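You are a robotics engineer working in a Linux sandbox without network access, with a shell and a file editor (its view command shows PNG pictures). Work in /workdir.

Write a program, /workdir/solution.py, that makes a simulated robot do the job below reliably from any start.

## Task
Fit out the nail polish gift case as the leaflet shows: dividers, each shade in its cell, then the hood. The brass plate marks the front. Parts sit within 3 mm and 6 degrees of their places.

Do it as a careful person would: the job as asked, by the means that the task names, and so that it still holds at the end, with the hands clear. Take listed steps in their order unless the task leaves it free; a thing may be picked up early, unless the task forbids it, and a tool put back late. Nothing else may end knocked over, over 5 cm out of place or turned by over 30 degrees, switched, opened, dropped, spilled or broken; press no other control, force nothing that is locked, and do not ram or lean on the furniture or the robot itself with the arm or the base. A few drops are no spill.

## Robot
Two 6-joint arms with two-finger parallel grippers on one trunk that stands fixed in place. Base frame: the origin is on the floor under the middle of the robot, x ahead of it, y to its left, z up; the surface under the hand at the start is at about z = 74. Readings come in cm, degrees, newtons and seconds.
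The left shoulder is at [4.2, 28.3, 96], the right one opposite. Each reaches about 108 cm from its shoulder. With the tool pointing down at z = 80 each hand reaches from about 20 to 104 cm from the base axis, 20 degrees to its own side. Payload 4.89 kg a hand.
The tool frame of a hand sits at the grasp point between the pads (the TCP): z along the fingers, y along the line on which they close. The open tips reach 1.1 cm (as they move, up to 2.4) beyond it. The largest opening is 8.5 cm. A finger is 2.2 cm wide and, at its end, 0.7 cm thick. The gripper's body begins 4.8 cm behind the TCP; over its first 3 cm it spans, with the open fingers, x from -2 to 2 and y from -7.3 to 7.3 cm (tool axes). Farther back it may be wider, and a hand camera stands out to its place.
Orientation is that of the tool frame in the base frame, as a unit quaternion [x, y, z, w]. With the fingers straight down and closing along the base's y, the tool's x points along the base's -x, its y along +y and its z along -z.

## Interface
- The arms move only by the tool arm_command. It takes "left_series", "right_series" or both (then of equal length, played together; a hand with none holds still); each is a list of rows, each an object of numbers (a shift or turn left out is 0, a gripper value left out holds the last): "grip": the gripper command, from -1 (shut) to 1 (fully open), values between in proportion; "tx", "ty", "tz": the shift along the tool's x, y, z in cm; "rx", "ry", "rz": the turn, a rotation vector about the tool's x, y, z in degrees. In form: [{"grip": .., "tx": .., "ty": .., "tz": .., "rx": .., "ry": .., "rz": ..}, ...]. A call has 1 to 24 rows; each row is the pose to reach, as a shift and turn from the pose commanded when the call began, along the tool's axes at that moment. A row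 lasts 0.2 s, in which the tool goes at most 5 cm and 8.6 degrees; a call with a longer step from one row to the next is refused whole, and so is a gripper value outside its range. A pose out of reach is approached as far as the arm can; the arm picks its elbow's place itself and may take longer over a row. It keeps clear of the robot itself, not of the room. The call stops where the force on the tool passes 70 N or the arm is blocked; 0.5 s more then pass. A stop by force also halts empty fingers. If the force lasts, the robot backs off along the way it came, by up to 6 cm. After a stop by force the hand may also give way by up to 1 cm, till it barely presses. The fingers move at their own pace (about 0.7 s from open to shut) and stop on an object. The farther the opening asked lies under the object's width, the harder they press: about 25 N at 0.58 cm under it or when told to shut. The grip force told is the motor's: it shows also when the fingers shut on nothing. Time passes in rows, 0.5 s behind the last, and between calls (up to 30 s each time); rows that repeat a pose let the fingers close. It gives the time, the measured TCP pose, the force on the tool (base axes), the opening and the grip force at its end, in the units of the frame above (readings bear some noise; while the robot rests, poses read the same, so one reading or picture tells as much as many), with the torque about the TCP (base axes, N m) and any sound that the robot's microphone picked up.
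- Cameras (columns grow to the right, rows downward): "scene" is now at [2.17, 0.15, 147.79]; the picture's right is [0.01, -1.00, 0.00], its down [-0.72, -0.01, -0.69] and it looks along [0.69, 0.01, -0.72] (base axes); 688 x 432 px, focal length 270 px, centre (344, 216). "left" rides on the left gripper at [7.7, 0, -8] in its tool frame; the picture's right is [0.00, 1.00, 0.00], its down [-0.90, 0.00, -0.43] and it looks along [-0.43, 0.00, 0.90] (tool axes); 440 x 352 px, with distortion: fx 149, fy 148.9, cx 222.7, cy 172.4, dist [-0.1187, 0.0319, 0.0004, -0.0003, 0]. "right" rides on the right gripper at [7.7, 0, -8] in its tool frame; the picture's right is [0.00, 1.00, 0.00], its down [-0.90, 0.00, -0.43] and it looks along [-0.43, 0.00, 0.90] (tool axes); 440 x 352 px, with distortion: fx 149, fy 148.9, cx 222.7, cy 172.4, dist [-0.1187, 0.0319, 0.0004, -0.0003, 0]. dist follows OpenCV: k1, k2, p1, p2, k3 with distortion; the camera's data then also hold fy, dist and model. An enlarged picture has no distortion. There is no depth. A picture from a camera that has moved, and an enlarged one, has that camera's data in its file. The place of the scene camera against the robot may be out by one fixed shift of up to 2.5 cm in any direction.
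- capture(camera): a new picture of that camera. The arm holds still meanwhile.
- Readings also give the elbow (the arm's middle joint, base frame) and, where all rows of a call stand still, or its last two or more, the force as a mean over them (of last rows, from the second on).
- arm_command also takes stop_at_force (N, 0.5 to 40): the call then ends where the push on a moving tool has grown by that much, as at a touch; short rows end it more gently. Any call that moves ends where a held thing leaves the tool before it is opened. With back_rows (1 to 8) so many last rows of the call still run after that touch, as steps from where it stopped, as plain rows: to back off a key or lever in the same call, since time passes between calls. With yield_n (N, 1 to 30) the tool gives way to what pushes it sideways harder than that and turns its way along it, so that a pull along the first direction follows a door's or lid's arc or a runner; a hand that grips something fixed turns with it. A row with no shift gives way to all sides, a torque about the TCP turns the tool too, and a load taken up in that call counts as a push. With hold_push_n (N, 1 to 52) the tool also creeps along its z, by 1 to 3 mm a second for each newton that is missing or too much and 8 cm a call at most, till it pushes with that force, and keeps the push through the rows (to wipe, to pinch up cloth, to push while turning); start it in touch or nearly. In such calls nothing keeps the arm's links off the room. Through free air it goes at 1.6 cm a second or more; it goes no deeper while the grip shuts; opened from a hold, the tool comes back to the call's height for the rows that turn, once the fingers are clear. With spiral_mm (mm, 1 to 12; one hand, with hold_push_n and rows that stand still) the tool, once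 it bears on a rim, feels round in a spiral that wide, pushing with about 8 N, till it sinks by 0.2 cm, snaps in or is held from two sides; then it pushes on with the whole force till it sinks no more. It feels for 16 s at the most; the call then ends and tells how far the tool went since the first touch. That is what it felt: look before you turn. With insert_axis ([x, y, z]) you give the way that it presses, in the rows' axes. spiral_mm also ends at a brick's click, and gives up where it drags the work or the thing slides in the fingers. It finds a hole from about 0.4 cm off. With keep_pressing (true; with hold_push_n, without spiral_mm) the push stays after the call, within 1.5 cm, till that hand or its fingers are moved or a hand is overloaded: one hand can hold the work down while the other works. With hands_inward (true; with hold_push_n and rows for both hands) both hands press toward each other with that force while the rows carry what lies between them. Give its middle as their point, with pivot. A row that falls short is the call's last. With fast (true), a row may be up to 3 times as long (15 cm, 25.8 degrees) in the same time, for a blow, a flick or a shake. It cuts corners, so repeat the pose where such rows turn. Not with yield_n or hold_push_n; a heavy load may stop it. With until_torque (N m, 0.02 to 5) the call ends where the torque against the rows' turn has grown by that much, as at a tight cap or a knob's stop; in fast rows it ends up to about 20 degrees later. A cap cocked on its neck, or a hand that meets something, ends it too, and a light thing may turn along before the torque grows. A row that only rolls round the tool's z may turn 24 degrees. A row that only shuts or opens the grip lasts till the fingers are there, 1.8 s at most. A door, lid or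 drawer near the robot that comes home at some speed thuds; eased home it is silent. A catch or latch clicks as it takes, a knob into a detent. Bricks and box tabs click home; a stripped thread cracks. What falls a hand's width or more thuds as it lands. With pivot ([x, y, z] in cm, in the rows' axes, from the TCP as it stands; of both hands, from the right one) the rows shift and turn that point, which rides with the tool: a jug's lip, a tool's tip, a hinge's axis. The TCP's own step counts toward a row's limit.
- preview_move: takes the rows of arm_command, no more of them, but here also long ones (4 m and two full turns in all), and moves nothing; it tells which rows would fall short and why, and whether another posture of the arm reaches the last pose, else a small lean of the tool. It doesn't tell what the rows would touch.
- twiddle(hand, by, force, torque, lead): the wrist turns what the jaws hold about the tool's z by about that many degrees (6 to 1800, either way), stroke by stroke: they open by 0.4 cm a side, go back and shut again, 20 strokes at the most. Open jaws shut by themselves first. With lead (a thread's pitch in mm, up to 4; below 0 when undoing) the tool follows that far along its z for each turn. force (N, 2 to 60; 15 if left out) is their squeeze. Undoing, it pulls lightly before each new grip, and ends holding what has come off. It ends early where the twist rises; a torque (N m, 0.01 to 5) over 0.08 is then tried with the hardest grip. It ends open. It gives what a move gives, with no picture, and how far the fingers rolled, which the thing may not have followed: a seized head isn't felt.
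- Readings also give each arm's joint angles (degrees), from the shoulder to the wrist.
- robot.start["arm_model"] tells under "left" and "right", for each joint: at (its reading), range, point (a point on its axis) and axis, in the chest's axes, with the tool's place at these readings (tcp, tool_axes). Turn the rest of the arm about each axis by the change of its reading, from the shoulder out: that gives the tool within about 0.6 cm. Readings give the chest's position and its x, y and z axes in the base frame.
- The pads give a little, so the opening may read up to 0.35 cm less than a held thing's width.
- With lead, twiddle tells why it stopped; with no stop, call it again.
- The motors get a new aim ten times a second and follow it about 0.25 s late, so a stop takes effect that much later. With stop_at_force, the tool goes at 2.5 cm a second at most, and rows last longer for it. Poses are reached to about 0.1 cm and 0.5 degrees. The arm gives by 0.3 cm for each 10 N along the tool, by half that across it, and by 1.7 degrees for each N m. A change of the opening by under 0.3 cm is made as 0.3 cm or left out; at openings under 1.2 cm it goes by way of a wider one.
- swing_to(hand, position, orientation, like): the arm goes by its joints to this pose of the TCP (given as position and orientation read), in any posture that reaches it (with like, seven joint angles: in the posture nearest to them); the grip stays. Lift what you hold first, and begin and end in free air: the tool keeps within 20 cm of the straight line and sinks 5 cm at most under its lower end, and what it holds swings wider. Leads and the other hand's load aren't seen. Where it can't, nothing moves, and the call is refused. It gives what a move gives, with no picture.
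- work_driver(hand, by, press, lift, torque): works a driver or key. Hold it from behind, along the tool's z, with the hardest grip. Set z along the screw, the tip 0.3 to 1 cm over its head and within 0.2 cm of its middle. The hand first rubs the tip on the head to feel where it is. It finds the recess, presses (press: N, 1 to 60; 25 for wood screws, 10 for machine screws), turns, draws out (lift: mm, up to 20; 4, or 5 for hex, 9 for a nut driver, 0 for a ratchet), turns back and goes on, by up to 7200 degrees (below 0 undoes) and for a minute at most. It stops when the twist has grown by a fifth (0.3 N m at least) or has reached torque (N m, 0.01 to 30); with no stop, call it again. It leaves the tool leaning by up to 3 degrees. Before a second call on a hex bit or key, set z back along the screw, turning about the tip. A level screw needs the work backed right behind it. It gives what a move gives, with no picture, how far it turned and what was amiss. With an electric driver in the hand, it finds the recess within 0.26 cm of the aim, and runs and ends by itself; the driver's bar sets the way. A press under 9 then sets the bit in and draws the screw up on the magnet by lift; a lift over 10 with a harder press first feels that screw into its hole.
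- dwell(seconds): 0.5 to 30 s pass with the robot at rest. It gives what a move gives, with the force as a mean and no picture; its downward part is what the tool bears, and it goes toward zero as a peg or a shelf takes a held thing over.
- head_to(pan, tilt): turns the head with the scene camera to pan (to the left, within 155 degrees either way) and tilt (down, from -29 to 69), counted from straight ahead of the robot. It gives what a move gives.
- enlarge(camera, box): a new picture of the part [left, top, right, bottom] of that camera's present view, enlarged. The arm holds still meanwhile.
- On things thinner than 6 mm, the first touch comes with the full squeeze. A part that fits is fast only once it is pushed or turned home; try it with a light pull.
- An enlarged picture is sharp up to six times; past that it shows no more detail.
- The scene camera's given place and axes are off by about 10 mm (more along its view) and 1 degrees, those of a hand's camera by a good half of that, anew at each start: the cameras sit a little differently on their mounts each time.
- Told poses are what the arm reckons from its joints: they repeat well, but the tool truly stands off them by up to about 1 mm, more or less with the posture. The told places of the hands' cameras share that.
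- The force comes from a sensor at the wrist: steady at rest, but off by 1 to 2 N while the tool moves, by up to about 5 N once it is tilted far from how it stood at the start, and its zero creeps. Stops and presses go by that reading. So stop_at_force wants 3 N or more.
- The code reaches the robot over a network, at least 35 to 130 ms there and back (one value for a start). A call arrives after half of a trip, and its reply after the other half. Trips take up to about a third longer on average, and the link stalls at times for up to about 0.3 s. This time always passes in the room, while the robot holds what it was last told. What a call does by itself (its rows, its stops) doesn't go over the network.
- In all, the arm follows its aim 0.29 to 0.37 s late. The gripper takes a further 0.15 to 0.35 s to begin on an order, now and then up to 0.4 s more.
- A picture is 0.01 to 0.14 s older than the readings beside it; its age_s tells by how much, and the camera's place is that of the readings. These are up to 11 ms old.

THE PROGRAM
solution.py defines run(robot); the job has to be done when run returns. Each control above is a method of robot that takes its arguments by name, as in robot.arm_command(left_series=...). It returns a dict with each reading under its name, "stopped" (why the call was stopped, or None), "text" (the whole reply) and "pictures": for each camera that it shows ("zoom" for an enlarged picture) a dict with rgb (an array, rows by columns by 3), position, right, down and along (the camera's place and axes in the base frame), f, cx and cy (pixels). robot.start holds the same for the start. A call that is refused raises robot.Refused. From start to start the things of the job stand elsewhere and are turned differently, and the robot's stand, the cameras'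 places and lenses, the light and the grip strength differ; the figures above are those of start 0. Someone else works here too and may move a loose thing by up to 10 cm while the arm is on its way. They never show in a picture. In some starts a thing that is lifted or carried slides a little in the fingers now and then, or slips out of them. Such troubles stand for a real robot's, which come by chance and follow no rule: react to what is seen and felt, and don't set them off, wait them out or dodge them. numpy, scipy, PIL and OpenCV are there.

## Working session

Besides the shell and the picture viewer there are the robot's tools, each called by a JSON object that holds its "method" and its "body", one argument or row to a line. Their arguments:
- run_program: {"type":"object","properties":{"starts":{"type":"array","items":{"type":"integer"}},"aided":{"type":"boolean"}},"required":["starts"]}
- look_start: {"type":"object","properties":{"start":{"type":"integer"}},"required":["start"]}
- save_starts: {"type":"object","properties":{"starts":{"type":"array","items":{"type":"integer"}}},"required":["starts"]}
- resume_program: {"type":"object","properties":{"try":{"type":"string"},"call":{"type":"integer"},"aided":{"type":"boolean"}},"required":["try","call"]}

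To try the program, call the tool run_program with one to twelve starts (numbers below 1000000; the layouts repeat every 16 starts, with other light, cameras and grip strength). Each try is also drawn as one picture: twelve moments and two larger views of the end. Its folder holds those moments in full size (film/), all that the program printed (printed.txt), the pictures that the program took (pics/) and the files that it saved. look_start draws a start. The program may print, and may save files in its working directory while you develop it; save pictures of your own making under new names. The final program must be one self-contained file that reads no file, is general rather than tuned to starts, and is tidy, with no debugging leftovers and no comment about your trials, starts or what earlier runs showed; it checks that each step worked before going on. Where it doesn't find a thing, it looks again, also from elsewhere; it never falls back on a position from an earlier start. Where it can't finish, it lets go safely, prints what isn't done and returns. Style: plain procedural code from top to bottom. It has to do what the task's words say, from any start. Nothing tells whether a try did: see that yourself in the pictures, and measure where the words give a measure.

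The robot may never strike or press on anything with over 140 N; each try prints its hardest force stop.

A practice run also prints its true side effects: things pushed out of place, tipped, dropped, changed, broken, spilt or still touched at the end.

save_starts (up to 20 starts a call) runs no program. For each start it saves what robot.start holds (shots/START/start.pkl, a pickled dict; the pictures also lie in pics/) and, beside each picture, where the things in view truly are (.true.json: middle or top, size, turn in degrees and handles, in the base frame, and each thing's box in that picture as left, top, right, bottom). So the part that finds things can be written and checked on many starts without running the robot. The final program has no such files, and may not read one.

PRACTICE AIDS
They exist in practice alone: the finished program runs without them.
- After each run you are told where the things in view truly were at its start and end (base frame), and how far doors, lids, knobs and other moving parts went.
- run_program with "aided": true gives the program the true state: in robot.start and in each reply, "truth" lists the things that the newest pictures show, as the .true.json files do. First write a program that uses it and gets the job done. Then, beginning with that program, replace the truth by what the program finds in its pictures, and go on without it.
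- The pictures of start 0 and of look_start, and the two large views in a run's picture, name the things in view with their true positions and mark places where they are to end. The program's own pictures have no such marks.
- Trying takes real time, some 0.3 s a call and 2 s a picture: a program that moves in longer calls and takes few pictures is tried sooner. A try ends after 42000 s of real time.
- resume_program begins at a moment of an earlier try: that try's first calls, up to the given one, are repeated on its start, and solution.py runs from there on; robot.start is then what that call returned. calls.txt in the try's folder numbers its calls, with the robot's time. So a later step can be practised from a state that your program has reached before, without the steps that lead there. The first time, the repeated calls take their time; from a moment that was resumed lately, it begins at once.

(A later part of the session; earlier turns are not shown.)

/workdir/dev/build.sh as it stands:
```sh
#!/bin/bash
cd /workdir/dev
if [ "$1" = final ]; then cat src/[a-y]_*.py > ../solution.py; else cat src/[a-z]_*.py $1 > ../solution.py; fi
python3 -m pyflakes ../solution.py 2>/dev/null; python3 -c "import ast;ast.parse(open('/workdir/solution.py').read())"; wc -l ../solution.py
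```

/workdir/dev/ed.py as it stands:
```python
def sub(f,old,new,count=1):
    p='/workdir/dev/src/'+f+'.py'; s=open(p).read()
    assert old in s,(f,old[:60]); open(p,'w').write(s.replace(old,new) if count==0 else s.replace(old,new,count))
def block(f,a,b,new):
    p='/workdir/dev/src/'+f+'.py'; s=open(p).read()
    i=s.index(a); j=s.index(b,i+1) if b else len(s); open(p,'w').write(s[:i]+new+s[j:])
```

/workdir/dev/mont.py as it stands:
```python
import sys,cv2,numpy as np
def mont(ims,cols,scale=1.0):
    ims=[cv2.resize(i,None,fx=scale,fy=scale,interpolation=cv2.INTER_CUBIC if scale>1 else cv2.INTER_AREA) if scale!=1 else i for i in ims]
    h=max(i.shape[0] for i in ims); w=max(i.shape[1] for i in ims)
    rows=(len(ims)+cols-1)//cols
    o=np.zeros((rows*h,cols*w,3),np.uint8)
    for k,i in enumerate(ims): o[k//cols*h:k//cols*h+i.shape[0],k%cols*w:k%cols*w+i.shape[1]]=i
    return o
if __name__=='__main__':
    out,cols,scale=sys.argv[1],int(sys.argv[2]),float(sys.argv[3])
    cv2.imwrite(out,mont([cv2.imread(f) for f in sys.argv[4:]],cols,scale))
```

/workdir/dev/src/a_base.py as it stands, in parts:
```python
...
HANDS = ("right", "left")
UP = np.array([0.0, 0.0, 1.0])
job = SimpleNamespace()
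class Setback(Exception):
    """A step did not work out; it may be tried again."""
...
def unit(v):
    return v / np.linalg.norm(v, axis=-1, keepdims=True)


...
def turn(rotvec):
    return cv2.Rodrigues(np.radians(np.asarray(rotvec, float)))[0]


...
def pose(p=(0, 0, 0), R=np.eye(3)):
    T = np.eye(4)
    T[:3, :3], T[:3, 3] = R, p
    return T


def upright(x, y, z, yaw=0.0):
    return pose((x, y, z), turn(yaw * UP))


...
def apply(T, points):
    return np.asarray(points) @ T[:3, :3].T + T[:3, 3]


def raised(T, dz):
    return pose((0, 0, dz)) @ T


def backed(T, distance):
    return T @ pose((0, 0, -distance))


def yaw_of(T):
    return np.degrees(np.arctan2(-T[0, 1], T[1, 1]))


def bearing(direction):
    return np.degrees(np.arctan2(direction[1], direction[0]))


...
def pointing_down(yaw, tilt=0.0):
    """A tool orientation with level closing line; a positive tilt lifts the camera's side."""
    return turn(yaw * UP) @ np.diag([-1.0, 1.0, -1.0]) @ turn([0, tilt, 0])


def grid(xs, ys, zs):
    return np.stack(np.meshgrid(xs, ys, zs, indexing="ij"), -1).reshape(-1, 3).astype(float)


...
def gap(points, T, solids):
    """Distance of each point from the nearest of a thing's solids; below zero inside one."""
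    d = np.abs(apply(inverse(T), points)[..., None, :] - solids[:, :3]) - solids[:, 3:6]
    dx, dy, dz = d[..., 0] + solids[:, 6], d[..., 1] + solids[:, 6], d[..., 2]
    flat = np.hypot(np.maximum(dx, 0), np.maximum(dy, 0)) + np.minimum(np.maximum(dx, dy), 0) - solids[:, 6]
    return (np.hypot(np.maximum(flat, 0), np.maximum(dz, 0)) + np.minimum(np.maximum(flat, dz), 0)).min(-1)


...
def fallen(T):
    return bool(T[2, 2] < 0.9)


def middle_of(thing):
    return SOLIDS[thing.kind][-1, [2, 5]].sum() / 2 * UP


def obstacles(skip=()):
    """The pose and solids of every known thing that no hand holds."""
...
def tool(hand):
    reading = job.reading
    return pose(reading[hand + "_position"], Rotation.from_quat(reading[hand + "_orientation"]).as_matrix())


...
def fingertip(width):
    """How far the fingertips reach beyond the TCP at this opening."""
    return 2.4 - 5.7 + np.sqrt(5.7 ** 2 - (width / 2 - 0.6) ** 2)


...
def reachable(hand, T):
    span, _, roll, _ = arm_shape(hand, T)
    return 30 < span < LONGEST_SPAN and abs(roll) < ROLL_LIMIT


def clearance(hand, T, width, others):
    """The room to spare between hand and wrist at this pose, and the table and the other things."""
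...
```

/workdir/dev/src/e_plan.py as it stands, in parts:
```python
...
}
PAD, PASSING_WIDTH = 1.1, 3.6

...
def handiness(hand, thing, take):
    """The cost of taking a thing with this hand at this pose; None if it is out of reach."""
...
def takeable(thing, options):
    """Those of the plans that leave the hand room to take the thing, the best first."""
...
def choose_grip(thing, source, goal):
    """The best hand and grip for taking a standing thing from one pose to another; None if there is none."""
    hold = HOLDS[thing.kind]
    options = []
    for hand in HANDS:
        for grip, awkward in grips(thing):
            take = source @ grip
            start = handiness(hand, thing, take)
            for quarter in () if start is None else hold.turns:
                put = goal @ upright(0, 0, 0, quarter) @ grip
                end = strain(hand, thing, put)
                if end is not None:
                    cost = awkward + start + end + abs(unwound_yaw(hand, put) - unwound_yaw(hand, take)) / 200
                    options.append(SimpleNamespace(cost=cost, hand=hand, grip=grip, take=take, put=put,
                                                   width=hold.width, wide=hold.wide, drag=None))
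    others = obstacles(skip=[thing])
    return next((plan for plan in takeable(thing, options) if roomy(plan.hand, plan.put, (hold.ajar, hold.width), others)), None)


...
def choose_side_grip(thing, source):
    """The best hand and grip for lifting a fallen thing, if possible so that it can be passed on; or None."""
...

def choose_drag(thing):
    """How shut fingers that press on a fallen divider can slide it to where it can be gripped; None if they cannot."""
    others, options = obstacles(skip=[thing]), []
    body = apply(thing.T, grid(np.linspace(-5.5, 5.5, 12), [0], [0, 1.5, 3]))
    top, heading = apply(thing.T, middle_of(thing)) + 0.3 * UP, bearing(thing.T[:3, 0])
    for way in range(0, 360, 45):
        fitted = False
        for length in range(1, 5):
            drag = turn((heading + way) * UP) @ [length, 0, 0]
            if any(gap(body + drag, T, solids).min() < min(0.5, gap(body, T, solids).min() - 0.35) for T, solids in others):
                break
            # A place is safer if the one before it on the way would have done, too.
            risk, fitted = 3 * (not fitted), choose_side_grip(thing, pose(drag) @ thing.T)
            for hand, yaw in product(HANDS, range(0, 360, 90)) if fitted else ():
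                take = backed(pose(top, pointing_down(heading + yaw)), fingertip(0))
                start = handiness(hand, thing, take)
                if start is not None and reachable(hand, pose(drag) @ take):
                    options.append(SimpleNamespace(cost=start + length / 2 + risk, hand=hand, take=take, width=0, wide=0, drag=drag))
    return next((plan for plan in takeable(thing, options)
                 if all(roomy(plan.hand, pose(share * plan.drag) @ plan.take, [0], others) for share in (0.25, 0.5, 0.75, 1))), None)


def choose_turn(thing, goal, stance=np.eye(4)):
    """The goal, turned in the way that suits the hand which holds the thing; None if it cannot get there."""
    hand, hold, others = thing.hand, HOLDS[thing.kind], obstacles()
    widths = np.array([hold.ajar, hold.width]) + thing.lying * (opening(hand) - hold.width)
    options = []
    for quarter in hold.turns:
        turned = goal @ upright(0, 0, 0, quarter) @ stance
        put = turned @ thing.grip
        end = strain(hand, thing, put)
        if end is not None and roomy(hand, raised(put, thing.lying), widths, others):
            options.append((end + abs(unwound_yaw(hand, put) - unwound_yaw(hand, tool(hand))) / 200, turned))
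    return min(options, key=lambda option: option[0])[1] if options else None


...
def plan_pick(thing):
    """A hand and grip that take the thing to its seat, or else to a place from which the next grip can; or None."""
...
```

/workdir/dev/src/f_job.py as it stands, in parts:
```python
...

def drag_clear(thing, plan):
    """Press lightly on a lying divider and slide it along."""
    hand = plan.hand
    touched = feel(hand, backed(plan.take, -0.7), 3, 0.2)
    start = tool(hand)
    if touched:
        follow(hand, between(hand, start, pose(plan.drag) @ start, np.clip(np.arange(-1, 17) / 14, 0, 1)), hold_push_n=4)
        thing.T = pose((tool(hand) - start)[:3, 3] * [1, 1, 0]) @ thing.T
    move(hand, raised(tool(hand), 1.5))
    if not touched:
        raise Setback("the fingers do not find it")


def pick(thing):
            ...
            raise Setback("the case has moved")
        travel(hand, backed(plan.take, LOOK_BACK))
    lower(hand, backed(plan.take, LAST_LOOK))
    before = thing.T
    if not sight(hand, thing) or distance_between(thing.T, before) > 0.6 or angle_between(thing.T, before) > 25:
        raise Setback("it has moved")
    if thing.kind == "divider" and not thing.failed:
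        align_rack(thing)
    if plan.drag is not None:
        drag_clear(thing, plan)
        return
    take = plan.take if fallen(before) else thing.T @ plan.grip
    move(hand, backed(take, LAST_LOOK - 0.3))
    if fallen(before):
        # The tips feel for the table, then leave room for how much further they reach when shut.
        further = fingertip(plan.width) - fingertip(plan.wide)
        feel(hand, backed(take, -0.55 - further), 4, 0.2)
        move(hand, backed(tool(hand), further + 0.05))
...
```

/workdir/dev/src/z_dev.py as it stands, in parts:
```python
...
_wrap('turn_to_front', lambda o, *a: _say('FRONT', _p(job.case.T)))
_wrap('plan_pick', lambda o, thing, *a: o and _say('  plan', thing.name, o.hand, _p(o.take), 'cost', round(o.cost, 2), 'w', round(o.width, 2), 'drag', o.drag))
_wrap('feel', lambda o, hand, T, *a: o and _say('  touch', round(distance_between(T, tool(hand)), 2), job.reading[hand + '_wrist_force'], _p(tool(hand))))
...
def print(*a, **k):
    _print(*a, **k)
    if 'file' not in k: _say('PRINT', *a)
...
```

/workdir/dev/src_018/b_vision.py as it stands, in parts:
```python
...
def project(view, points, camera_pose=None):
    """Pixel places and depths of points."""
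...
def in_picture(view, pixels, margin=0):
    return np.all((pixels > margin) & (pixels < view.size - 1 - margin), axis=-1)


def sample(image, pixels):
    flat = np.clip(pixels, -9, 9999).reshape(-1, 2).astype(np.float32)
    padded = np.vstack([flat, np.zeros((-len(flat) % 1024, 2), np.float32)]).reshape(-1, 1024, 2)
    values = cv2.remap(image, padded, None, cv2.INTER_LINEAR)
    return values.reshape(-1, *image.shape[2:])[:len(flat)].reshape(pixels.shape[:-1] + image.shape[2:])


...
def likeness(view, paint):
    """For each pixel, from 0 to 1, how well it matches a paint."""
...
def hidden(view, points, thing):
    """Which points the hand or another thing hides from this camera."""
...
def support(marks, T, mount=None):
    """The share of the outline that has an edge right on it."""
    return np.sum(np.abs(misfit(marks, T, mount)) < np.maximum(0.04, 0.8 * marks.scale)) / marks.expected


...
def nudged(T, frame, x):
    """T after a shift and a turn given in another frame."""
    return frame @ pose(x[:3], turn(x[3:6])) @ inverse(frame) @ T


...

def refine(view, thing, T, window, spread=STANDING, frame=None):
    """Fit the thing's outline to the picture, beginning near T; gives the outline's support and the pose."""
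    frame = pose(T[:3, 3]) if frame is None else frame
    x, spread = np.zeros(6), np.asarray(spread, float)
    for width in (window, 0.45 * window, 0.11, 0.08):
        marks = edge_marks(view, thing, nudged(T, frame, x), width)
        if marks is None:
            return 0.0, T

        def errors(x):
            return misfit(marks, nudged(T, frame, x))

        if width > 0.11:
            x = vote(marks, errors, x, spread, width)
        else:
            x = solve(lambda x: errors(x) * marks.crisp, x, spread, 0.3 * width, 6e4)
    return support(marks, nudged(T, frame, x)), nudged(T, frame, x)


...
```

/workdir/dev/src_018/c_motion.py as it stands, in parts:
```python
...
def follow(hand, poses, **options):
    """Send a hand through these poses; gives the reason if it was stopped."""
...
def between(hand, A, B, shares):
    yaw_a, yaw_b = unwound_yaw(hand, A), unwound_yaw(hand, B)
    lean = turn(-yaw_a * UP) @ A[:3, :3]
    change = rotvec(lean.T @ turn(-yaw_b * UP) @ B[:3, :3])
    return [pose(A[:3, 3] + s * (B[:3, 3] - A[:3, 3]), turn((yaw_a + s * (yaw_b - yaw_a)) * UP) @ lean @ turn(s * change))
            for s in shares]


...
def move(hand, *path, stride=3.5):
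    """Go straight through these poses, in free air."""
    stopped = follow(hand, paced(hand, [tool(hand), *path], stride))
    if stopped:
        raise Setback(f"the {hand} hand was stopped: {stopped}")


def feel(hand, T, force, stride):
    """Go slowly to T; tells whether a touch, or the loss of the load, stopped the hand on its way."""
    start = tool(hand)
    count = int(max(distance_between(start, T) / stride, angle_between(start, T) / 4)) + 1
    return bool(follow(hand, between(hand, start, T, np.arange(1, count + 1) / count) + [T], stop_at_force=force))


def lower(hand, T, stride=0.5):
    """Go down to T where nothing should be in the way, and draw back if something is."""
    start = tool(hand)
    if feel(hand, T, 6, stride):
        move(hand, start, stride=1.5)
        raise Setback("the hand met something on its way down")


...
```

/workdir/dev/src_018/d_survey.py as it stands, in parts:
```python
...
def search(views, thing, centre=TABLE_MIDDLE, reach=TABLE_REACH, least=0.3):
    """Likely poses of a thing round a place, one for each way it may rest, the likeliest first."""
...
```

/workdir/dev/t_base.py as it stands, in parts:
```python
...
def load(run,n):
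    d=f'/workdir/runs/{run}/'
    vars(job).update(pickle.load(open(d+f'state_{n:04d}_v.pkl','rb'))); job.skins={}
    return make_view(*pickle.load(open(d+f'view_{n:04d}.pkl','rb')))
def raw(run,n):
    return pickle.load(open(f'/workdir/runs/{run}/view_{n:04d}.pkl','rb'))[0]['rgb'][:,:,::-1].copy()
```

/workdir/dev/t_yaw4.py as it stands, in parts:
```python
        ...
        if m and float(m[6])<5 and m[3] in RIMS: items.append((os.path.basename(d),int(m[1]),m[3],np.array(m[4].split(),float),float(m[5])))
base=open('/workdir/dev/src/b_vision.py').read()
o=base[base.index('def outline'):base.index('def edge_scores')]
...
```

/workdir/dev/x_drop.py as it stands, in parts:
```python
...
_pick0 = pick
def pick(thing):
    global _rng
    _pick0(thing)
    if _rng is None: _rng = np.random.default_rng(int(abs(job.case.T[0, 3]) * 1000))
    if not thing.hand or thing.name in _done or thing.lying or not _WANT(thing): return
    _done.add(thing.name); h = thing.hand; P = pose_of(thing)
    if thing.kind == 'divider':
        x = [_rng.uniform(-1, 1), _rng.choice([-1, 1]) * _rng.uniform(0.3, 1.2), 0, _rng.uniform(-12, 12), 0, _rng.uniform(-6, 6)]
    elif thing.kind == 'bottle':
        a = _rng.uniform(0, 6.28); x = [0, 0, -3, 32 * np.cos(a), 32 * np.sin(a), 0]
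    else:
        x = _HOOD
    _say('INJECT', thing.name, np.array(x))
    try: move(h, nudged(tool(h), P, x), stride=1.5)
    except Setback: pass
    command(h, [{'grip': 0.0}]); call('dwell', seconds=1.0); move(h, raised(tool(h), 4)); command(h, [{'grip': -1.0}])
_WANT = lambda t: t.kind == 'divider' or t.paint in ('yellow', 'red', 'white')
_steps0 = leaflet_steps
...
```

```bash
cd /workdir/runs; for r in 019_start21 019_start24; do echo == $r; grep -E "PRINT|INJECT|TRUE moved|closed|PASSED|DOWN|HOME|drag \[|touch|sight .*divider" $r/dev.txt | grep -v "no hand" | cut -c1-175 | awk '!s[substr($0,index($0,"]")+1)]++' | head -62; done
```

```text
== 019_start21
[2 t1]    TRUE moved pink divider [ 84.5 -32.   76.1] -90.0 0 from [ 80.5 -32.   76.1]
[2 t1]    TRUE moved cream divider [ 92.5 -32.   76.1] -90.0 0 from [ 88.5 -32.   76.1]
[54 t100]   sight right back pink divider True [ 80.5  -32.01  74.65] yaw 90.00 tilt 0.02
[56 t103]   sight right back pink divider True [ 80.52 -31.94  74.65] yaw 89.98 tilt 0.02
[59 t108]   closed 0.4 25.2 [0.0, -0.3, 0.3]
[60 t110] INJECT back pink divider [-0.92  0.74  0.    2.03  0.    4.01]
[66 t120] PRINT back pink divider: it has slipped out of the fingers
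[69 t125]    TRUE moved pink divider [ 75.5 -31.4  74.2] -88.0 90 from [ 84.5 -32.   76.1]
[69 t125]   sight right back pink divider True [ 77.01 -31.3   74.26] yaw -13.17 tilt 90.00
[69 t125]   plan back pink divider right [ 75.51 -31.35  76.92] yaw 1.91 tilt 0.00 cost 2.74 w 0 drag [-0.13  4.    0.  ]
[72 t131]   sight right back pink divider True [ 77.01 -31.31  74.27] yaw 53.62 tilt 90.00
[72 t131]   plan back pink divider right [ 75.51 -31.36  76.94] yaw 1.99 tilt 0.00 cost 2.0 w 0 drag [-0.14  4.    0.  ]
[74 t137]   sight right back pink divider True [ 77.01 -31.31  74.29] yaw 126.96 tilt 90.00
[75 t143]   touch 0.58 [-0.4, 0.2, 0.7] [ 75.5  -31.4   76.82] yaw 2.18 tilt 0.41
[80 t154]    TRUE moved pink divider [ 75.4 -27.4  74.2] -88.0 90 from [ 75.5 -31.4  74.2]
[80 t154]   sight right back pink divider True [ 76.9  -27.35  74.28] yaw 0.22 tilt 90.00
[82 t159]   sight right back pink divider True [ 76.87 -27.36  74.29] yaw 4.32 tilt 90.00
[84 t166]   touch 0.31 [-0.3, 0.3, 0.4] [ 75.31 -23.11  76.21] yaw 91.94 tilt 0.16
[86 t168]   closed 3.0 29.4 [0.0, 0.5, -0.2]
[93 t187]   closed 0.4 25.1 [-1.2, 1.3, -0.2]
[95 t190] PASSED back pink divider [58.   -1.08 94.91] yaw 0.21 tilt 44.98 [[-0.4, -2.1, -0.2], [-1.6, 0.8, 0.0]]
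[99 t205]   touch 1.48 [-0.4, 0.2, 0.4] [52.32  1.03 77.62] yaw 0.11 tilt 0.00
[101 t208] DOWN back pink divider [56.    1.   74.04] yaw -0.00 tilt 0.00
[104 t211]    TRUE moved pink divider [56.   1.1 75.5] -180.0 0 from [ 75.4 -27.4  74.2]
[104 t211]   sight left back pink divider True [55.99  1.03 74.03] yaw -0.02 tilt 0.00
[106 t215]   sight left back pink divider True [56.07  1.01 74.04] yaw 0.08 tilt 0.01
[109 t220]   closed 0.4 25.2 [-0.5, 0.6, 0.5]
[120 t242]   touch 0.52 [-0.2, 0.0, 0.3] [ 70.09 -15.37  78.39] yaw -12.31 tilt 9.55
[120 t242] HOME back pink divider [ 0.07  0.02 -0.02]
[123 t245]    TRUE moved pink divider [ 69.8 -15.3  76.1] 168.0 0 from [56.   1.1 75.5]
[128 t256]   sight right front pink divider True [ 84.53 -32.02  74.65] yaw 90.00 tilt 0.01
[130 t260]   sight right front pink divider True [ 84.51 -31.93  74.66] yaw 89.95 tilt 0.02
[133 t264]   closed 0.4 24.9 [0.2, 0.0, -0.3]
[134 t266] INJECT front pink divider [ 0.92  1.13  0.   -4.38  0.    0.96]
[140 t276] PRINT front pink divider: it has slipped out of the fingers
[143 t282]    TRUE moved pink divider [ 83.3 -30.9  76.1] -89.0 0 from [ 69.8 -15.3  76.1]
[143 t282]   sight right front pink divider True [ 84.99 -33.54  74.66] yaw 90.15 tilt 0.02
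[145 t286]   sight right front pink divider True [ 85.02 -33.54  74.66] yaw 90.05 tilt 0.02
[149 t292] PRINT front pink divider: the fingers did not shut on it
[152 t297]    TRUE moved pink divider [ 82.3 -30.9  75.2] -90.0 71 from [ 83.3 -30.9  76.1]
[158 t302]   sight right front pink divider True [ 83.63 -30.91  74.94] yaw 93.42 tilt 74.45
[158 t302]   plan front pink divider right [ 82.18 -30.9   78.01] yaw -0.13 tilt 0.00 cost 2.24 w 0 drag [0.01 3.   0.  ]
[161 t310]   sight right front pink divider True [ 83.65 -30.91  74.82] yaw 90.37 tilt 69.75
[161 t310]   plan front pink divider right [ 82.24 -30.91  78.01] yaw 0.03 tilt 0.00 cost 1.0 w 0 drag [-0.  2.  0.]
[163 t316]   sight right front pink divider True [ 83.68 -30.91  74.86] yaw 90.06 tilt 70.51
[164 t322]   touch 0.96 [0.7, 0.4, 0.3] [ 82.26 -30.91  78.27] yaw -0.00 tilt 0.34
[169 t332]    TRUE moved pink divider [ 82.3 -30.7  75.2] -90.0 71 from [ 82.3 -30.9  75.2]
[169 t332]   sight right front pink divider True [ 83.72 -30.72  74.88] yaw 88.00 tilt 71.36
[169 t332]   plan front pink divider right [ 82.29 -30.73  78.03] yaw 0.08 tilt 0.00 cost 1.75 w 0 drag [-0.  2.  0.]
[172 t340]   sight right front pink divider True [ 83.67 -30.71  74.84] yaw 90.19 tilt 70.44
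[172 t340]   plan front pink divider right [ 82.25 -30.71  78.01] yaw -0.00 tilt 0.00 cost 1.0 w 0 drag [0. 2. 0.]
[174 t346]   sight right front pink divider True [ 83.68 -30.69  74.86] yaw 90.05 tilt 70.47
[175 t352]   touch 0.95 [-0.3, 0.7, 2.9] [ 82.27 -30.7   78.26] yaw 0.34 tilt 0.36
[180 t362]    TRUE moved pink divider [ 82.3 -30.4  75.2] -90.0 71 from [ 82.3 -30.7  75.2]
[180 t362]   sight right front pink divider True [ 83.73 -30.34  74.87] yaw 89.94 tilt 71.47
[180 t362]   plan front pink divider right [ 82.3  -30.34  78.02] yaw 0.04 tilt 0.00 cost 1.75 w 0 drag [-0.  2.  0.]
[183 t370]   sight right front pink divider True [ 83.67 -30.34  74.86] yaw 90.06 tilt 70.33
[183 t370]   plan front pink divider right [ 82.26 -30.34  78.04] yaw 0.05 tilt 0.00 cost 1.0 w 0 drag [-0.  2.  0.]
[185 t375]   sight right front pink divider True [ 83.68 -30.31  74.85] yaw 90.18 tilt 70.54
[186 t381]   touch 0.95 [0.2, 0.5, -0.1] [ 82.25 -30.36  78.29] yaw -0.12 tilt 0.47
[191 t392]    TRUE moved pink divider [ 82.3 -30.   75.2] -90.0 71 from [ 82.3 -30.4  75.2]
[191 t392]   sight right front pink divider True [ 83.72 -30.03  74.87] yaw 88.49 tilt 71.01
== 019_start24
[2 t1]    TRUE moved pink divider [ 79.5 -17.   76.1] -90.0 0 from [ 75.5 -17.   76.1]
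[2 t1]    TRUE moved cream divider [ 87.5 -17.   76.1] -90.0 0 from [ 83.5 -17.   76.1]
[51 t95]   sight right back pink divider True [ 79.56 -17.05  74.65] yaw 90.01 tilt 0.00
[53 t98]   sight right back pink divider True [ 79.55 -17.02  74.66] yaw 89.99 tilt 0.00
[56 t104]   closed 0.4 36.1 [0.7, -0.2, 0.2]
[57 t105] INJECT back pink divider [ 0.8   1.05  0.   -6.63  0.   -2.75]
[63 t116] PRINT back pink divider: it has slipped out of the fingers
[66 t119]    TRUE moved pink divider [ 75.3 -17.   76.1] -90.0 9 from [ 79.5 -17.   76.1]
[66 t119]    TRUE moved pink divider [ 76.8 -17.5  76.1] -93.0 0 from [ 75.3 -17.   76.1]
[66 t119]   sight right back pink divider True [ 80.02 -17.56  74.65] yaw 90.14 tilt 0.02
[68 t123]   sight right back pink divider True [ 79.99 -17.54  74.66] yaw 89.82 tilt 0.01
[72 t130] PRINT back pink divider: the fingers did not shut on it
[80 t144]   sight left back pink divider True [ 76.81 -18.61  74.64] yaw 87.08 tilt 0.01
[84 t161]   sight right back pink divider True [ 76.86 -17.52  74.66] yaw 87.02 tilt 0.00
[89 t171]   sight right front pink divider True [ 78.22 -12.23  75.52] yaw 34.39 tilt 89.34
[92 t178]   sight right front pink divider True [ 75.21 -17.09  74.65] yaw 90.04 tilt 0.01
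[97 t191]   sight right front pink divider True [ 78.43 -11.99  75.04] yaw 19.01 tilt 89.85
[99 t197]   sight right front pink divider True [ 75.2  -16.63  74.65] yaw 90.05 tilt 0.01
[108 t215]   sight right front pink divider False [ 75.2  -16.63  74.65] yaw 90.05 tilt 0.01
[108 t215] PRINT front pink divider: it is not where it was
[118 t228]   sight right front pink divider False [ 75.   -19.    74.64] yaw 108.00 tilt 0.00
[122 t241]   sight left back pink divider True [ 76.89 -17.32  74.67] yaw 87.13 tilt 0.01
[124 t245]   sight left back pink divider True [ 76.9  -17.37  74.68] yaw 87.19 tilt 0.02
[126 t248]   touch 1.15 [1.9, -0.6, 1.0] [ 77.03 -16.97  79.55] yaw 87.00 tilt 9.90
[127 t249] PRINT back pink divider: the hand met something on its way down
[129 t251]   sight left back pink divider True [ 76.88 -17.36  74.69] yaw 87.16 tilt 0.05
[131 t254]   sight left back pink divider True [ 76.89 -17.36  74.69] yaw 87.14 tilt 0.05
[133 t258]   touch 1.14 [2.3, -0.9, 1.7] [ 77.02 -16.95  79.55] yaw 87.05 tilt 9.91
[141 t272]   sight right back pink divider True [ 76.84 -17.56  74.7 ] yaw 87.05 tilt 0.02
[143 t275]   sight right back pink divider True [ 76.82 -17.55  74.7 ] yaw 87.04 tilt 0.02
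[145 t279]   touch 1.05 [2.9, 0.2, 1.5] [ 76.86 -17.21  79.49] yaw 86.99 tilt 9.58
[148 t282]   sight right back pink divider True [ 76.84 -17.5   74.72] yaw 87.01 tilt 0.05
[150 t285]   sight right back pink divider True [ 76.84 -17.56  74.71] yaw 87.06 tilt 0.08
[152 t288]   touch 1.06 [3.1, 0.0, 1.0] [ 76.96 -17.19  79.49] yaw 86.99 tilt 9.65
[160 t303]   sight left front pink divider True [ 75.68 -13.    74.65] yaw 90.18 tilt 0.00
[163 t312]   sight left front pink divider True [ 75.68 -15.1   74.65] yaw 90.09 tilt 0.01
[169 t331]   sight right front pink divider False [ 75.68 -15.1   74.65] yaw 90.09 tilt 0.01
[182 t344]   sight left front pink divider False [ 75.   -11.96  74.64] yaw 128.00 tilt 0.00
[192 t362]   sight left front pink divider False [78.38 19.12 74.04] yaw 20.00 tilt 0.00
[195 t371]   sight right back pink divider True [ 76.86 -17.47  74.72] yaw 87.04 tilt 0.08
[197 t375]   sight right back pink divider True [ 76.87 -17.45  74.71] yaw 87.06 tilt 0.08
[199 t378]   touch 1.73 [0.6, 1.3, 1.3] [ 76.85 -18.01  80.15] yaw -92.91 tilt 10.22
[202 t381]   sight right back pink divider True [ 76.84 -17.47  74.73] yaw 87.01 tilt 0.08
[204 t384]   sight right back pink divider True [ 76.82 -17.47  74.73] yaw 86.95 tilt 0.06
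[206 t387]   touch 1.71 [1.0, 1.2, 0.1] [ 76.88 -17.98  80.15] yaw -92.93 tilt 10.31
[214 t401]   sight left back pink divider True [ 76.94 -17.38  74.73] yaw 87.17 tilt 0.08
[216 t404]   sight left back pink divider True [ 76.88 -17.37  74.73] yaw 87.12 tilt 0.05
[218 t407]   touch 1.75 [-0.1, 0.5, 0.8] [ 76.92 -16.87  80.2 ] yaw 86.68 tilt 9.73
[221 t411]   sight left back pink divider True [ 76.89 -17.31  74.72] yaw 87.04 tilt 0.05
[223 t415]   sight left back pink divider True [ 76.9  -17.34  74.73] yaw 87.14 tilt 0.04
[225 t418]   touch 2.23 [1.2, -0.3, 0.8] [ 77.09 -15.05  80.14] yaw 87.13 tilt 45.18
[229 t425]    TRUE moved pink divider [ 75.5 -16.8  76.1] -90.0 0 from [ 76.8 -17.5  76.1]
[234 t430]   sight right front pink divider False [ 74.67 -21.08  74.64] yaw 56.00 tilt 0.00
[242 t440]   sight right front pink divider False [ 81.18 -20.04  74.84] yaw 125.00 tilt 90.00
[253 t453]   sight right front pink divider False [ 74.   -13.88  74.64] yaw 144.00 tilt 0.00
[260 t463]   sight left front pink divider False [84.5  21.   74.04] yaw 12.00 tilt 0.00
[261 t468] PRINT Not done: back pink divider, front pink divider, left cream divider, right cream divider, yellow polish, orange polish, red polish, green polish, white polish
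```

```bash
cd /workdir/dev && grep -E "^\[(143|145) " ../runs/019_start21/dev.txt | cut -c1-170; grep -E "^\[66 " ../runs/019_start24/dev.txt | cut -c1-170;  grep -E "PRINT|INJECT|TRUE moved|closed|PASSED|DOWN|HOME|drag \[" ../runs/019_start21/dev.txt | grep -v "no hand" | cut -c1-150 | tail -22; cat > t.py <<'E'
from t_base import *
ims=[raw('019_start21',143),raw('019_start24',66),raw('019_start24',124)]
cv2.imwrite('a.png',np.hstack([cv2.resize(i,(500,400)) for i in ims]))
E
OMP_NUM_THREADS=1 python3 t.py
```

```text
[143 t282]    TRUE moved pink divider [ 83.3 -30.9  76.1] -89.0 0 from [ 69.8 -15.3  76.1]
[143 t282]      refine front pink divider v143 w0.5 share 0.78 [ 84.99 -31.93  74.66] yaw 90.12 tilt 0.02 shift [0.48 0.   0.  ] 0.18
[143 t282]      scan divider rose v143 0.97 [ 83.36 -30.45  74.64] yaw 92.00 tilt 0.00
[143 t282]      scan fallen divider rose v143 0.33 [ 84.76 -30.38  74.84] yaw 90.00 tilt 90.00
[143 t282]      refine front pink divider v143 w0.5 share 0.74 [ 83.34 -30.85  74.65] yaw 90.88 tilt 0.02 shift [-0.02 -0.4   0.  ] -1.12
[143 t282]      fallen v143 0.62 [ 82.13 -30.92  75.29] [-0.03 -0.93 -0.36]
[143 t282]      refine front pink divider v143 w0.5 share 0.78 [ 84.99 -31.93  74.66] yaw 90.12 tilt 0.02 shift [0. 0. 0.] -0.01
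[143 t282]      refine front pink divider v143 w0.5 share 0.78 [ 84.99 -33.54  74.66] yaw 90.15 tilt 0.02 shift [ 0.   -0.81  0.  ] 0.03
[143 t282]      refine front pink divider v143 w0.5 share 0.75 [ 84.99 -31.13  74.66] yaw 90.15 tilt 0.02 shift [-0. -0. -0.] 0.02
[143 t282]      refine front pink divider v143 w0.5 share 0.75 [ 84.99 -33.82  74.66] yaw 90.15 tilt 0.02 shift [ 0.   -0.29  0.  ] 0.03
[143 t282]      refine front pink divider v143 w0.5 share 0.69 [ 84.99 -30.42  74.66] yaw 90.13 tilt 0.01 shift [-0.   -0.09 -0.  ] 0.01
[143 t282]   sight right front pink divider True [ 84.99 -33.54  74.66] yaw 90.15 tilt 0.02
[143 t282]   plan front pink divider right [ 84.99 -33.32  78.4 ] yaw 90.15 tilt 10.00 cost 0.39 w 0.4 drag None
[145 t286]      refine front pink divider v145 w0.5 share 0.62 [ 85.02 -33.54  74.66] yaw 90.03 tilt 0.02 shift [ 0.03 -0.    0.  ] -0.12
[145 t286]      scan divider rose v145 0.34 [ 83.34 -34.82  74.64] yaw 96.00 tilt 0.00
[145 t286]      refine front pink divider v145 w0.5 share 0.41 [ 83.38 -34.8   74.65] yaw 90.07 tilt 0.02 shift [0.04 0.01 0.01] -5.93
[145 t286]      refine front pink divider v145 w0.5 share 0.62 [ 85.02 -33.54  74.66] yaw 90.05 tilt 0.02 shift [0. 0. 0.] 0.02
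[145 t286]      refine front pink divider v145 w0.5 share 0.61 [ 85.02 -34.34  74.66] yaw 90.08 tilt 0.02 shift [0. 0. 0.] 0.05
[145 t286]      refine front pink divider v145 w0.5 share 0.60 [ 85.02 -32.74  74.66] yaw 90.04 tilt 0.02 shift [0. 0. 0.] 0.01
[145 t286]      refine front pink divider v145 w0.5 share 0.59 [ 85.03 -35.14  74.66] yaw 90.06 tilt 0.02 shift [0. 0. 0.] 0.02
[145 t286]      refine front pink divider v145 w0.5 share 0.58 [ 85.02 -31.94  74.66] yaw 90.13 tilt 0.02 shift [0. 0. 0.] 0.1
[145 t286]   sight right front pink divider True [ 85.02 -33.54  74.66] yaw 90.05 tilt 0.02
[66 t119]    TRUE moved pink divider [ 75.3 -17.   76.1] -90.0 9 from [ 79.5 -17.   76.1]
[66 t119]    TRUE moved pink divider [ 76.8 -17.5  76.1] -93.0 0 from [ 75.3 -17.   76.1]
[66 t119]      refine back pink divider v66 w0.5 share 0.78 [ 80.02 -17.02  74.65] yaw 90.15 tilt 0.01 shift [ 0.47 -0.   -0.  ] 0.16
[66 t119]      scan divider rose v66 0.00 None
[66 t119]      scan fallen divider rose v66 0.00 None
[66 t119]      refine back pink divider v66 w0.5 share 0.78 [ 80.02 -17.02  74.65] yaw 90.15 tilt 0.01 shift [ 0.47 -0.   -0.  ] 0.16
[66 t119]      refine back pink divider v66 w0.5 share 0.78 [ 80.02 -17.02  74.65] yaw 90.12 tilt 0.02 shift [ 0. -0. -0.] -0.03
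[66 t119]      refine back pink divider v66 w0.5 share 0.80 [ 80.02 -17.56  74.65] yaw 90.14 tilt 0.02 shift [ 0.    0.26 -0.  ] -0.01
[66 t119]      refine back pink divider v66 w0.5 share 0.78 [ 80.01 -16.08  74.65] yaw 90.11 tilt 0.02 shift [ 0.    0.14 -0.  ] -0.04
[66 t119]      refine back pink divider v66 w0.5 share 0.72 [ 80.02 -18.62  74.65] yaw 90.17 tilt 0.02 shift [ 0. -0. -0.] 0.02
[66 t119]      refine back pink divider v66 w0.5 share 0.78 [ 80.01 -15.52  74.65] yaw 90.08 tilt 0.02 shift [ 0.  -0.1 -0. ] -0.07
[66 t119]   sight right back pink divider True [ 80.02 -17.56  74.65] yaw 90.14 tilt 0.02
[66 t119]   plan back pink divider right [ 80.02 -17.78  78.39] yaw -89.86 tilt 10.00 cost 1.0 w 0.4 drag None
[224 t450]    TRUE moved pink divider [ 70.5 -11.7  76.1] -12.0 0 from [ 82.5 -30.1  76.1]
[232 t463]   closed 0.4 25.1 [2.7, 0.7, 0.4]
[233 t465] INJECT left cream divider [-0.41 -0.71  0.   -2.03  0.    4.33]
[239 t474] PRINT left cream divider: it has slipped out of the fingers
[242 t478]    TRUE moved cream divider [ 96.7 -31.9  74.2] -84.0 90 from [ 92.5 -32.   76.1]
[257 t506]   closed 0.4 25.6 [0.5, 0.8, 0.7]
[258 t508] INJECT right cream divider [-0.49  0.67  0.   -9.9   0.    2.88]
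[264 t518] PRINT right cream divider: it has slipped out of the fingers
[267 t522]    TRUE moved cream divider [ 84.3 -33.   75.6] -110.0 90 from [ 96.7 -31.9  74.2]
[276 t539]   closed 3.0 29.0 [0.0, 0.3, -0.2]
[283 t556]   closed 0.44 24.7 [-0.6, 1.0, -1.1]
[285 t560] PASSED right cream divider [57.83 -1.29 94.98] yaw -2.07 tilt 44.69 [[-0.3, -1.7, 0.0], [-1.0, 0.9, -0.3]]
[291 t577] DOWN right cream divider [59.    4.   74.04] yaw -0.00 tilt 0.00
[294 t580]    TRUE moved cream divider [59.1  4.  75.5] 180.0 0 from [ 84.3 -33.   75.6]
[299 t588]   closed 0.4 24.8 [-0.5, 0.2, 0.0]
[312 t613] HOME right cream divider [-0.04 -0.01  0.02]
[315 t616]    TRUE moved cream divider [ 68.4 -13.1  76.1] -102.0 0 from [59.1  4.  75.5]
[321 t630]   plan left cream divider right [ 96.59 -31.89  77.14] yaw 5.50 tilt 0.00 cost 5.59 w 0 drag [ 0.29 -2.99  0.  ]
[332 t650]   plan left cream divider right [ 96.57 -31.89  77.15] yaw 5.46 tilt 0.00 cost 5.59 w 0 drag [ 0.29 -2.99  0.  ]
[336 t657]   plan left cream divider right [ 96.55 -31.93  77.13] yaw 5.48 tilt 0.00 cost 3.07 w 0 drag [ 0.38 -3.98  0.  ]
[348 t679]   plan left cream divider right [ 96.58 -31.88  77.14] yaw 5.40 tilt 0.00 cost 5.59 w 0 drag [ 0.28 -2.99  0.  ]
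[351 t689] PRINT Not done: left cream divider, yellow polish, orange polish, red polish, green polish, white polish, pink polish, teal polish, blue po
```

View /workdir/dev/a.png

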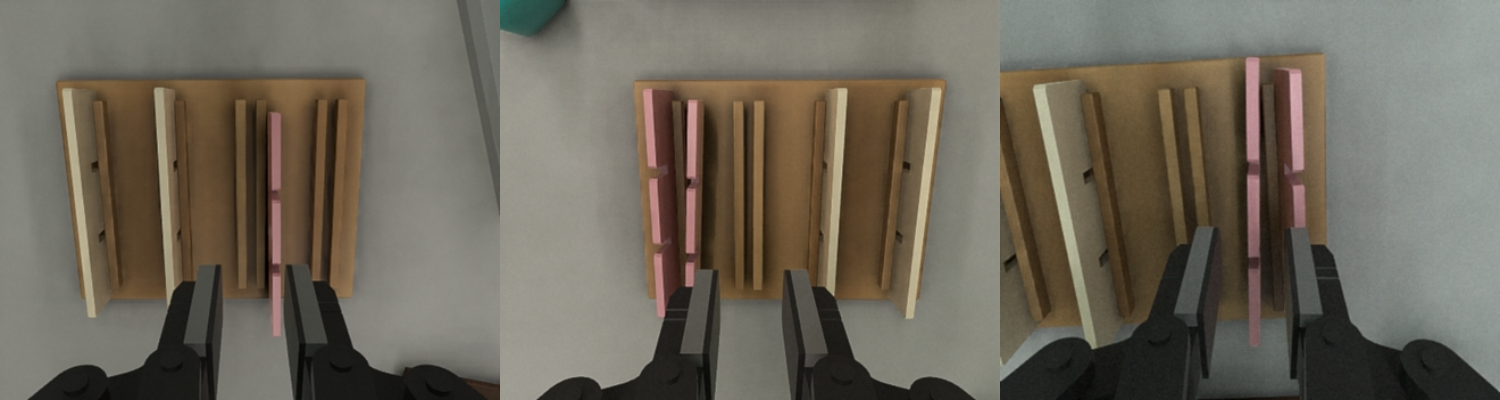

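```bash
cd /workdir/dev && cat > t.py <<'E'
from t_base import *
import re
res={}
for d in sorted(glob.glob('/workdir/runs/01[3-9]_start*')):
    run=d.split('/')[-1]
    for l in open(d+'/dev.txt'):
        m=re.search(r'\[(\d+) .*sight (\w+) (.* divider) True \[ *([-\d.]+) +([-\d.]+) +([-\d.]+) *\] yaw (\S+) tilt (\S+)',l)
        if m and float(m.group(8))<20:
            try: v=load(run,int(m.group(1)))
            except Exception as e: continue
            th=job.things[m.group(3)]
            T=upright(*[float(m.group(i)) for i in (4,5,6,7)])
            P=apply(T,grid(np.linspace(-5,5,11),[0],[2.95])); px=project(v,P)[0]
            k=in_picture(v,px)&~hidden(v,P,th)
            if not k.any(): continue
            like=sample(likeness(v,th.paint),px[k]).mean(); hsv=np.median(sample(v.hsv,px[k]),axis=0)
            res.setdefault(th.paint,[]).append((like,*hsv,run,m.group(1)))
for p,r in res.items():
    r.sort(); print(p,len(r))
    for x in r[:14]+r[len(r)//2:len(r)//2+1]: print('  ',np.array(x[:4]),x[4:])
    a=np.array([x[:4] for x in r]); print(np.percentile(a,[0,5,50,95,100],axis=0))
E
OMP_NUM_THREADS=1 python3 t.py
```

```text
rose 147
   [ 0.   30.9   0.44  0.87] ('019_start21', '143')
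   [ 0.   30.92  0.4   0.84] ('019_start21', '145')
   [ 0.   31.73  0.45  0.98] ('019_start24', '66')
   [ 0.   33.02  0.45  0.84] ('019_start24', '68')
   [  0.64 348.05   0.26   1.22] ('019_start24', '160')
   [  0.82 349.04   0.28   1.4 ] ('019_start24', '84')
   [  0.86 350.08   0.28   1.16] ('019_start24', '92')
   [  0.87 351.88   0.35   0.8 ] ('013_start19', '110')
   [  0.9  352.39   0.3    1.06] ('019_start24', '150')
   [  0.91 348.7    0.26   1.37] ('019_start24', '80')
   [  0.91 348.92   0.27   1.42] ('019_start24', '163')
   [  0.91 353.77   0.3    1.07] ('019_start24', '143')
   [  0.92 348.43   0.29   1.13] ('018_start19', '135')
   [  0.93 351.31   0.29   1.23] ('019_start24', '148')
   [  1.   348.76   0.27   1.22] ('015_start19', '57')
[[  0.    30.9    0.26   0.8 ]
 [  0.88 347.31   0.27   0.94]
 [  1.   349.55   0.28   1.25]
 [  1.   351.48   0.3    1.43]
 [  1.   353.77   0.45   1.51]]
cream 75
   [ 0.71 46.    0.16  1.06] ('018_start24', '253')
   [ 0.74 44.84  0.16  1.07] ('018_start24', '326')
   [ 0.76 46.77  0.19  1.1 ] ('018_start24', '282')
   [ 0.81 44.86  0.18  1.09] ('018_start19', '341')
   [ 0.83 43.47  0.17  1.12] ('019_start21', '296')
   [ 0.92 43.68  0.17  1.35] ('018_start24', '280')
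   [ 0.95 43.02  0.17  1.19] ('013_start33', '123')
   [ 0.95 42.36  0.14  1.51] ('018_start19', '223')
   [ 0.96 42.85  0.15  1.37] ('018_start24', '251')
   [ 0.97 41.79  0.16  1.35] ('018_start19', '339')
   [ 0.98 43.93  0.16  1.37] ('018_start24', '324')
   [ 0.98 39.27  0.15  1.43] ('013_start32', '151')
   [ 0.98 40.63  0.16  1.41] ('019_start21', '294')
   [ 0.98 44.92  0.16  1.15] ('019_start21', '254')
   [ 1.   45.31  0.16  1.24] ('018_start19', '227')
[[ 0.71 37.94  0.14  1.06]
 [ 0.82 38.39  0.15  1.1 ]
 [ 1.   40.74  0.17  1.35]
 [ 1.   44.92  0.19  1.47]
 [ 1.   46.77  0.2   1.51]]
```

```bash
cd /workdir/dev
cat > e.py <<'E'
from ed import *
block('e_plan','def choose_drag','def choose_turn','''def slides(thing, ways, longest):
    """Shifts, at these angles to a fallen divider's length, after which it can be gripped; and the cost of each."""
    others, body = obstacles(skip=[thing]), apply(thing.T, grid(np.linspace(-5.5, 5.5, 12), [0], [0, 1.5, 3]))
    for way in ways:
        fits = False
        for length in range(1, longest + 1):
            shift = turn((bearing(thing.T[:3, 0]) + way) * UP) @ [length, 0, 0]
            if any(gap(body + shift, T, solids).min() < min(0.5, gap(body, T, solids).min() - 0.35) for T, solids in others):
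                break
            # A place is safe if the one before it on the way would have done, too.
            safe, fits = fits, choose_side_grip(thing, pose(shift) @ thing.T)
            if fits:
                yield shift, length / 2 + 3 * (not safe)
            if fits and safe:
                break


def choose_slide(thing):
    """How shut fingers can slide a fallen divider till it can be gripped; None if they cannot.

    On the table they press on its face. On the rack that does not hold, so they push its end."""
    others, middle, options = obstacles(skip=[thing]), apply(thing.T, middle_of(thing)), []
    press = middle[2] < job.table + 0.8
    for shift, effort in slides(thing, range(0, 360, 45), 12) if press else slides(thing, (0, 180), 4):
        ahead = unit(shift)
        if press:
            tips = [(middle + 0.3 * UP, bearing(thing.T[:3, 0]) + yaw, 0.0) for yaw in range(0, 360, 90)]
        else:
            ends = apply(thing.T, grid([-5.5 * np.sign(ahead @ thing.T[:3, 0])], [0], np.linspace(0.3, 2.7, 13)))
            tips = [(np.r_[(end - (PAD + RUN_UP) * ahead)[:2], job.table + height], bearing(-ahead),
                     2 * height + np.linalg.norm(end - ends[6]))
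                    for end, height in product(ends, (0.2, 0.8, 1.5)) if end[2] + 0.1 > job.table + height]
        for (tip, yaw, awkward), hand in product(tips, HANDS):
            take, stroke = backed(pose(tip, pointing_down(yaw)), fingertip(0)), shift + (not press) * RUN_UP * ahead
            start = handiness(hand, thing, take)
            if start is not None and reachable(hand, pose(stroke) @ take):
                room = clearance(hand, pose(stroke + 0.3 * UP) @ take, 0, others)
                options.append(SimpleNamespace(cost=effort + awkward + start - 10 * room, hand=hand, take=take,
                                               width=0, wide=0, shift=shift, stroke=stroke, press=press))
    loose = obstacles(skip=[thing, job.rack])
    for plan in takeable(thing, options):
        path = [pose(share * plan.stroke) @ plan.take for share in np.linspace(0, 1, 15)]
        if all(clearance(plan.hand, T, 0, others) > 0 and clearance(plan.hand, raised(T, 0.3), 0, loose) > 0.25 for T in path):
            return plan
    return None


''')
sub('e_plan','PAD, PASSING_WIDTH = 1.1, 3.6','PAD, PASSING_WIDTH, RUN_UP = 1.1, 3.6, 0.7')
sub('e_plan','drag=None','stroke=None',0)
sub('e_plan','choose_drag(thing)','choose_slide(thing)')
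block('f_job','def drag_clear','def pick','''def slide_clear(thing, plan):
    hand = plan.hand
    if plan.press:
        failed = not feel(hand, backed(plan.take, -0.7), 3, 0.2)
        shares = np.clip(np.arange(-0.3, np.linalg.norm(plan.stroke) + 0.9, 0.3) / np.linalg.norm(plan.stroke), 0, 1)
        failed = failed or follow(hand, between(hand, tool(hand), pose(plan.stroke) @ tool(hand), shares), hold_push_n=4)
    else:
        lower(hand, plan.take, 0.3)
        failed = feel(hand, pose(plan.stroke) @ plan.take, 4, 0.3)
    move(hand, pose(0.6 * UP - 0.4 * unit(plan.stroke)) @ tool(hand))
    if failed:
        raise Setback("it cannot be slid clear")
    thing.T = pose(plan.shift) @ thing.T


''')
sub('f_job','''    if plan.drag is not None:
        drag_clear(thing, plan)''','''    if plan.stroke is not None:
        slide_clear(thing, plan)''')
sub('z_dev',"'drag', o.drag","'stroke', o.stroke")
sub('b_vision','''def refine(view''','''def shows_paint(view, thing, T):
    """Whether a divider's paint shows along its top; by its outline alone it is just like a rib of the rack."""
    points = apply(T, grid(np.linspace(-5, 5, 11), [0], [1.5 if fallen(T) else 2.95]))
    pixels = project(view, points)[0]
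    pixels = pixels[in_picture(view, pixels) & ~hidden(view, points, thing)]
    return not len(pixels) or sample(likeness(view, thing.paint), pixels).mean() > 0.25


def refine(view''')
sub('b_vision','''    return support(marks, nudged(T, frame, x)), nudged(T, frame, x)
''','''    T = nudged(T, frame, x)
    return support(marks, T) * (thing.kind != "divider" or shows_paint(view, thing, T)), T
''')
E
python3 e.py && cat > t.py <<'E'
from t_base import *
def fix():
    for t in job.things.values(): t.lying=False
for run,n,name in (('018_start21',184,'back pink divider'),('018_start21',100,'front pink divider'),('018_start19',306,'right cream divider'),('018_start19',280,'right cream divider'),('018_start24',219,'left cream divider'),('018_start24',298,'right cream divider'),('019_start21',163,'front pink divider'),('019_start21',350,'left cream divider')):
    v=load(run,n); fix()
    th=job.things[name]; th.failed=[]
    t0=time.time(); p=plan_pick(th); print(run,n,apply(th.T,middle_of(th)),p and (p.hand,p.take[:3,3],round(yaw_of(p.take)),p.stroke,getattr(p,'press',0),round(p.cost,2)),round(time.time()-t0,1))
E
OMP_NUM_THREADS=1 python3 t.py | sed 's/np.float64//g'; ./build.sh x_drop.py
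```

```text
018_start21 184 [ 77.89 -31.94  74.59] ('right', array([ 77.89, -31.94,  77.26]), -3, array([ -0.71, -11.98,   0.  ]), np.True_, (-0.91)) 0.4
018_start21 100 [ 82.72 -32.38  75.35] ('right', array([ 82.53, -39.68,  77.21]), -90, array([-0. ,  4.7,  0. ]), np.False_, (1.3)) 0.4
018_start19 306 [ 86.4  -25.93  74.51] ('right', array([ 86.4 , -25.93,  77.17]), 14, array([ 2.57, -1.55,  0.  ]), np.True_, (-7.06)) 0.5
018_start19 280 [ 87.6  -30.6   74.46] ('right', array([ 87.6 , -30.6 ,  77.13]), 104, array([ 0.48, -1.94,  0.  ]), np.True_, (-7.83)) 0.6
018_start24 219 [ 90.78 -16.61  74.59] ('right', array([ 90.78, -16.61,  77.26]), -88, array([ 3.63, -3.44,  0.  ]), np.True_, (-7.16)) 0.5
018_start24 298 [ 79.35 -16.44  75.56] ('right', array([82.04, -9.66, 77.92]), 68, array([-1.73, -4.37,  0.  ]), np.False_, (1.53)) 0.7
019_start21 163 [ 82.24 -30.91  75.34] ('right', array([ 82.44, -38.21,  77.21]), -90, array([-0. ,  2.7,  0. ]), np.False_, (1.29)) 0.5
019_start21 350 [ 96.58 -31.88  74.48] ('right', array([ 96.58, -31.88,  77.14]), -85, array([ 0.28, -2.99,  0.  ]), np.True_, (-2.01)) 0.9
1844 ../solution.py
```

```bash
cd /workdir/dev && python3 - <<'E'
from ed import *
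sub('e_plan','- 10 * room, hand','- 10 * min(room, 0.3), hand')
s=open('x_drop.py').read()
i=s.index('_WANT = lambda')
open('x_bot.py','w').write(s[:i]+'''_WANT = lambda t: t.kind == 'bottle'
_do0 = do_step
def do_step(parts):
    if parts[0].kind == 'bottle':
        far = sorted(parts, key=lambda p: -p.T[0, 3])[:5]
        _do0(far); return False
    return True
''')
E
./build.sh x_bot.py
```

```text
1843 ../solution.py
```

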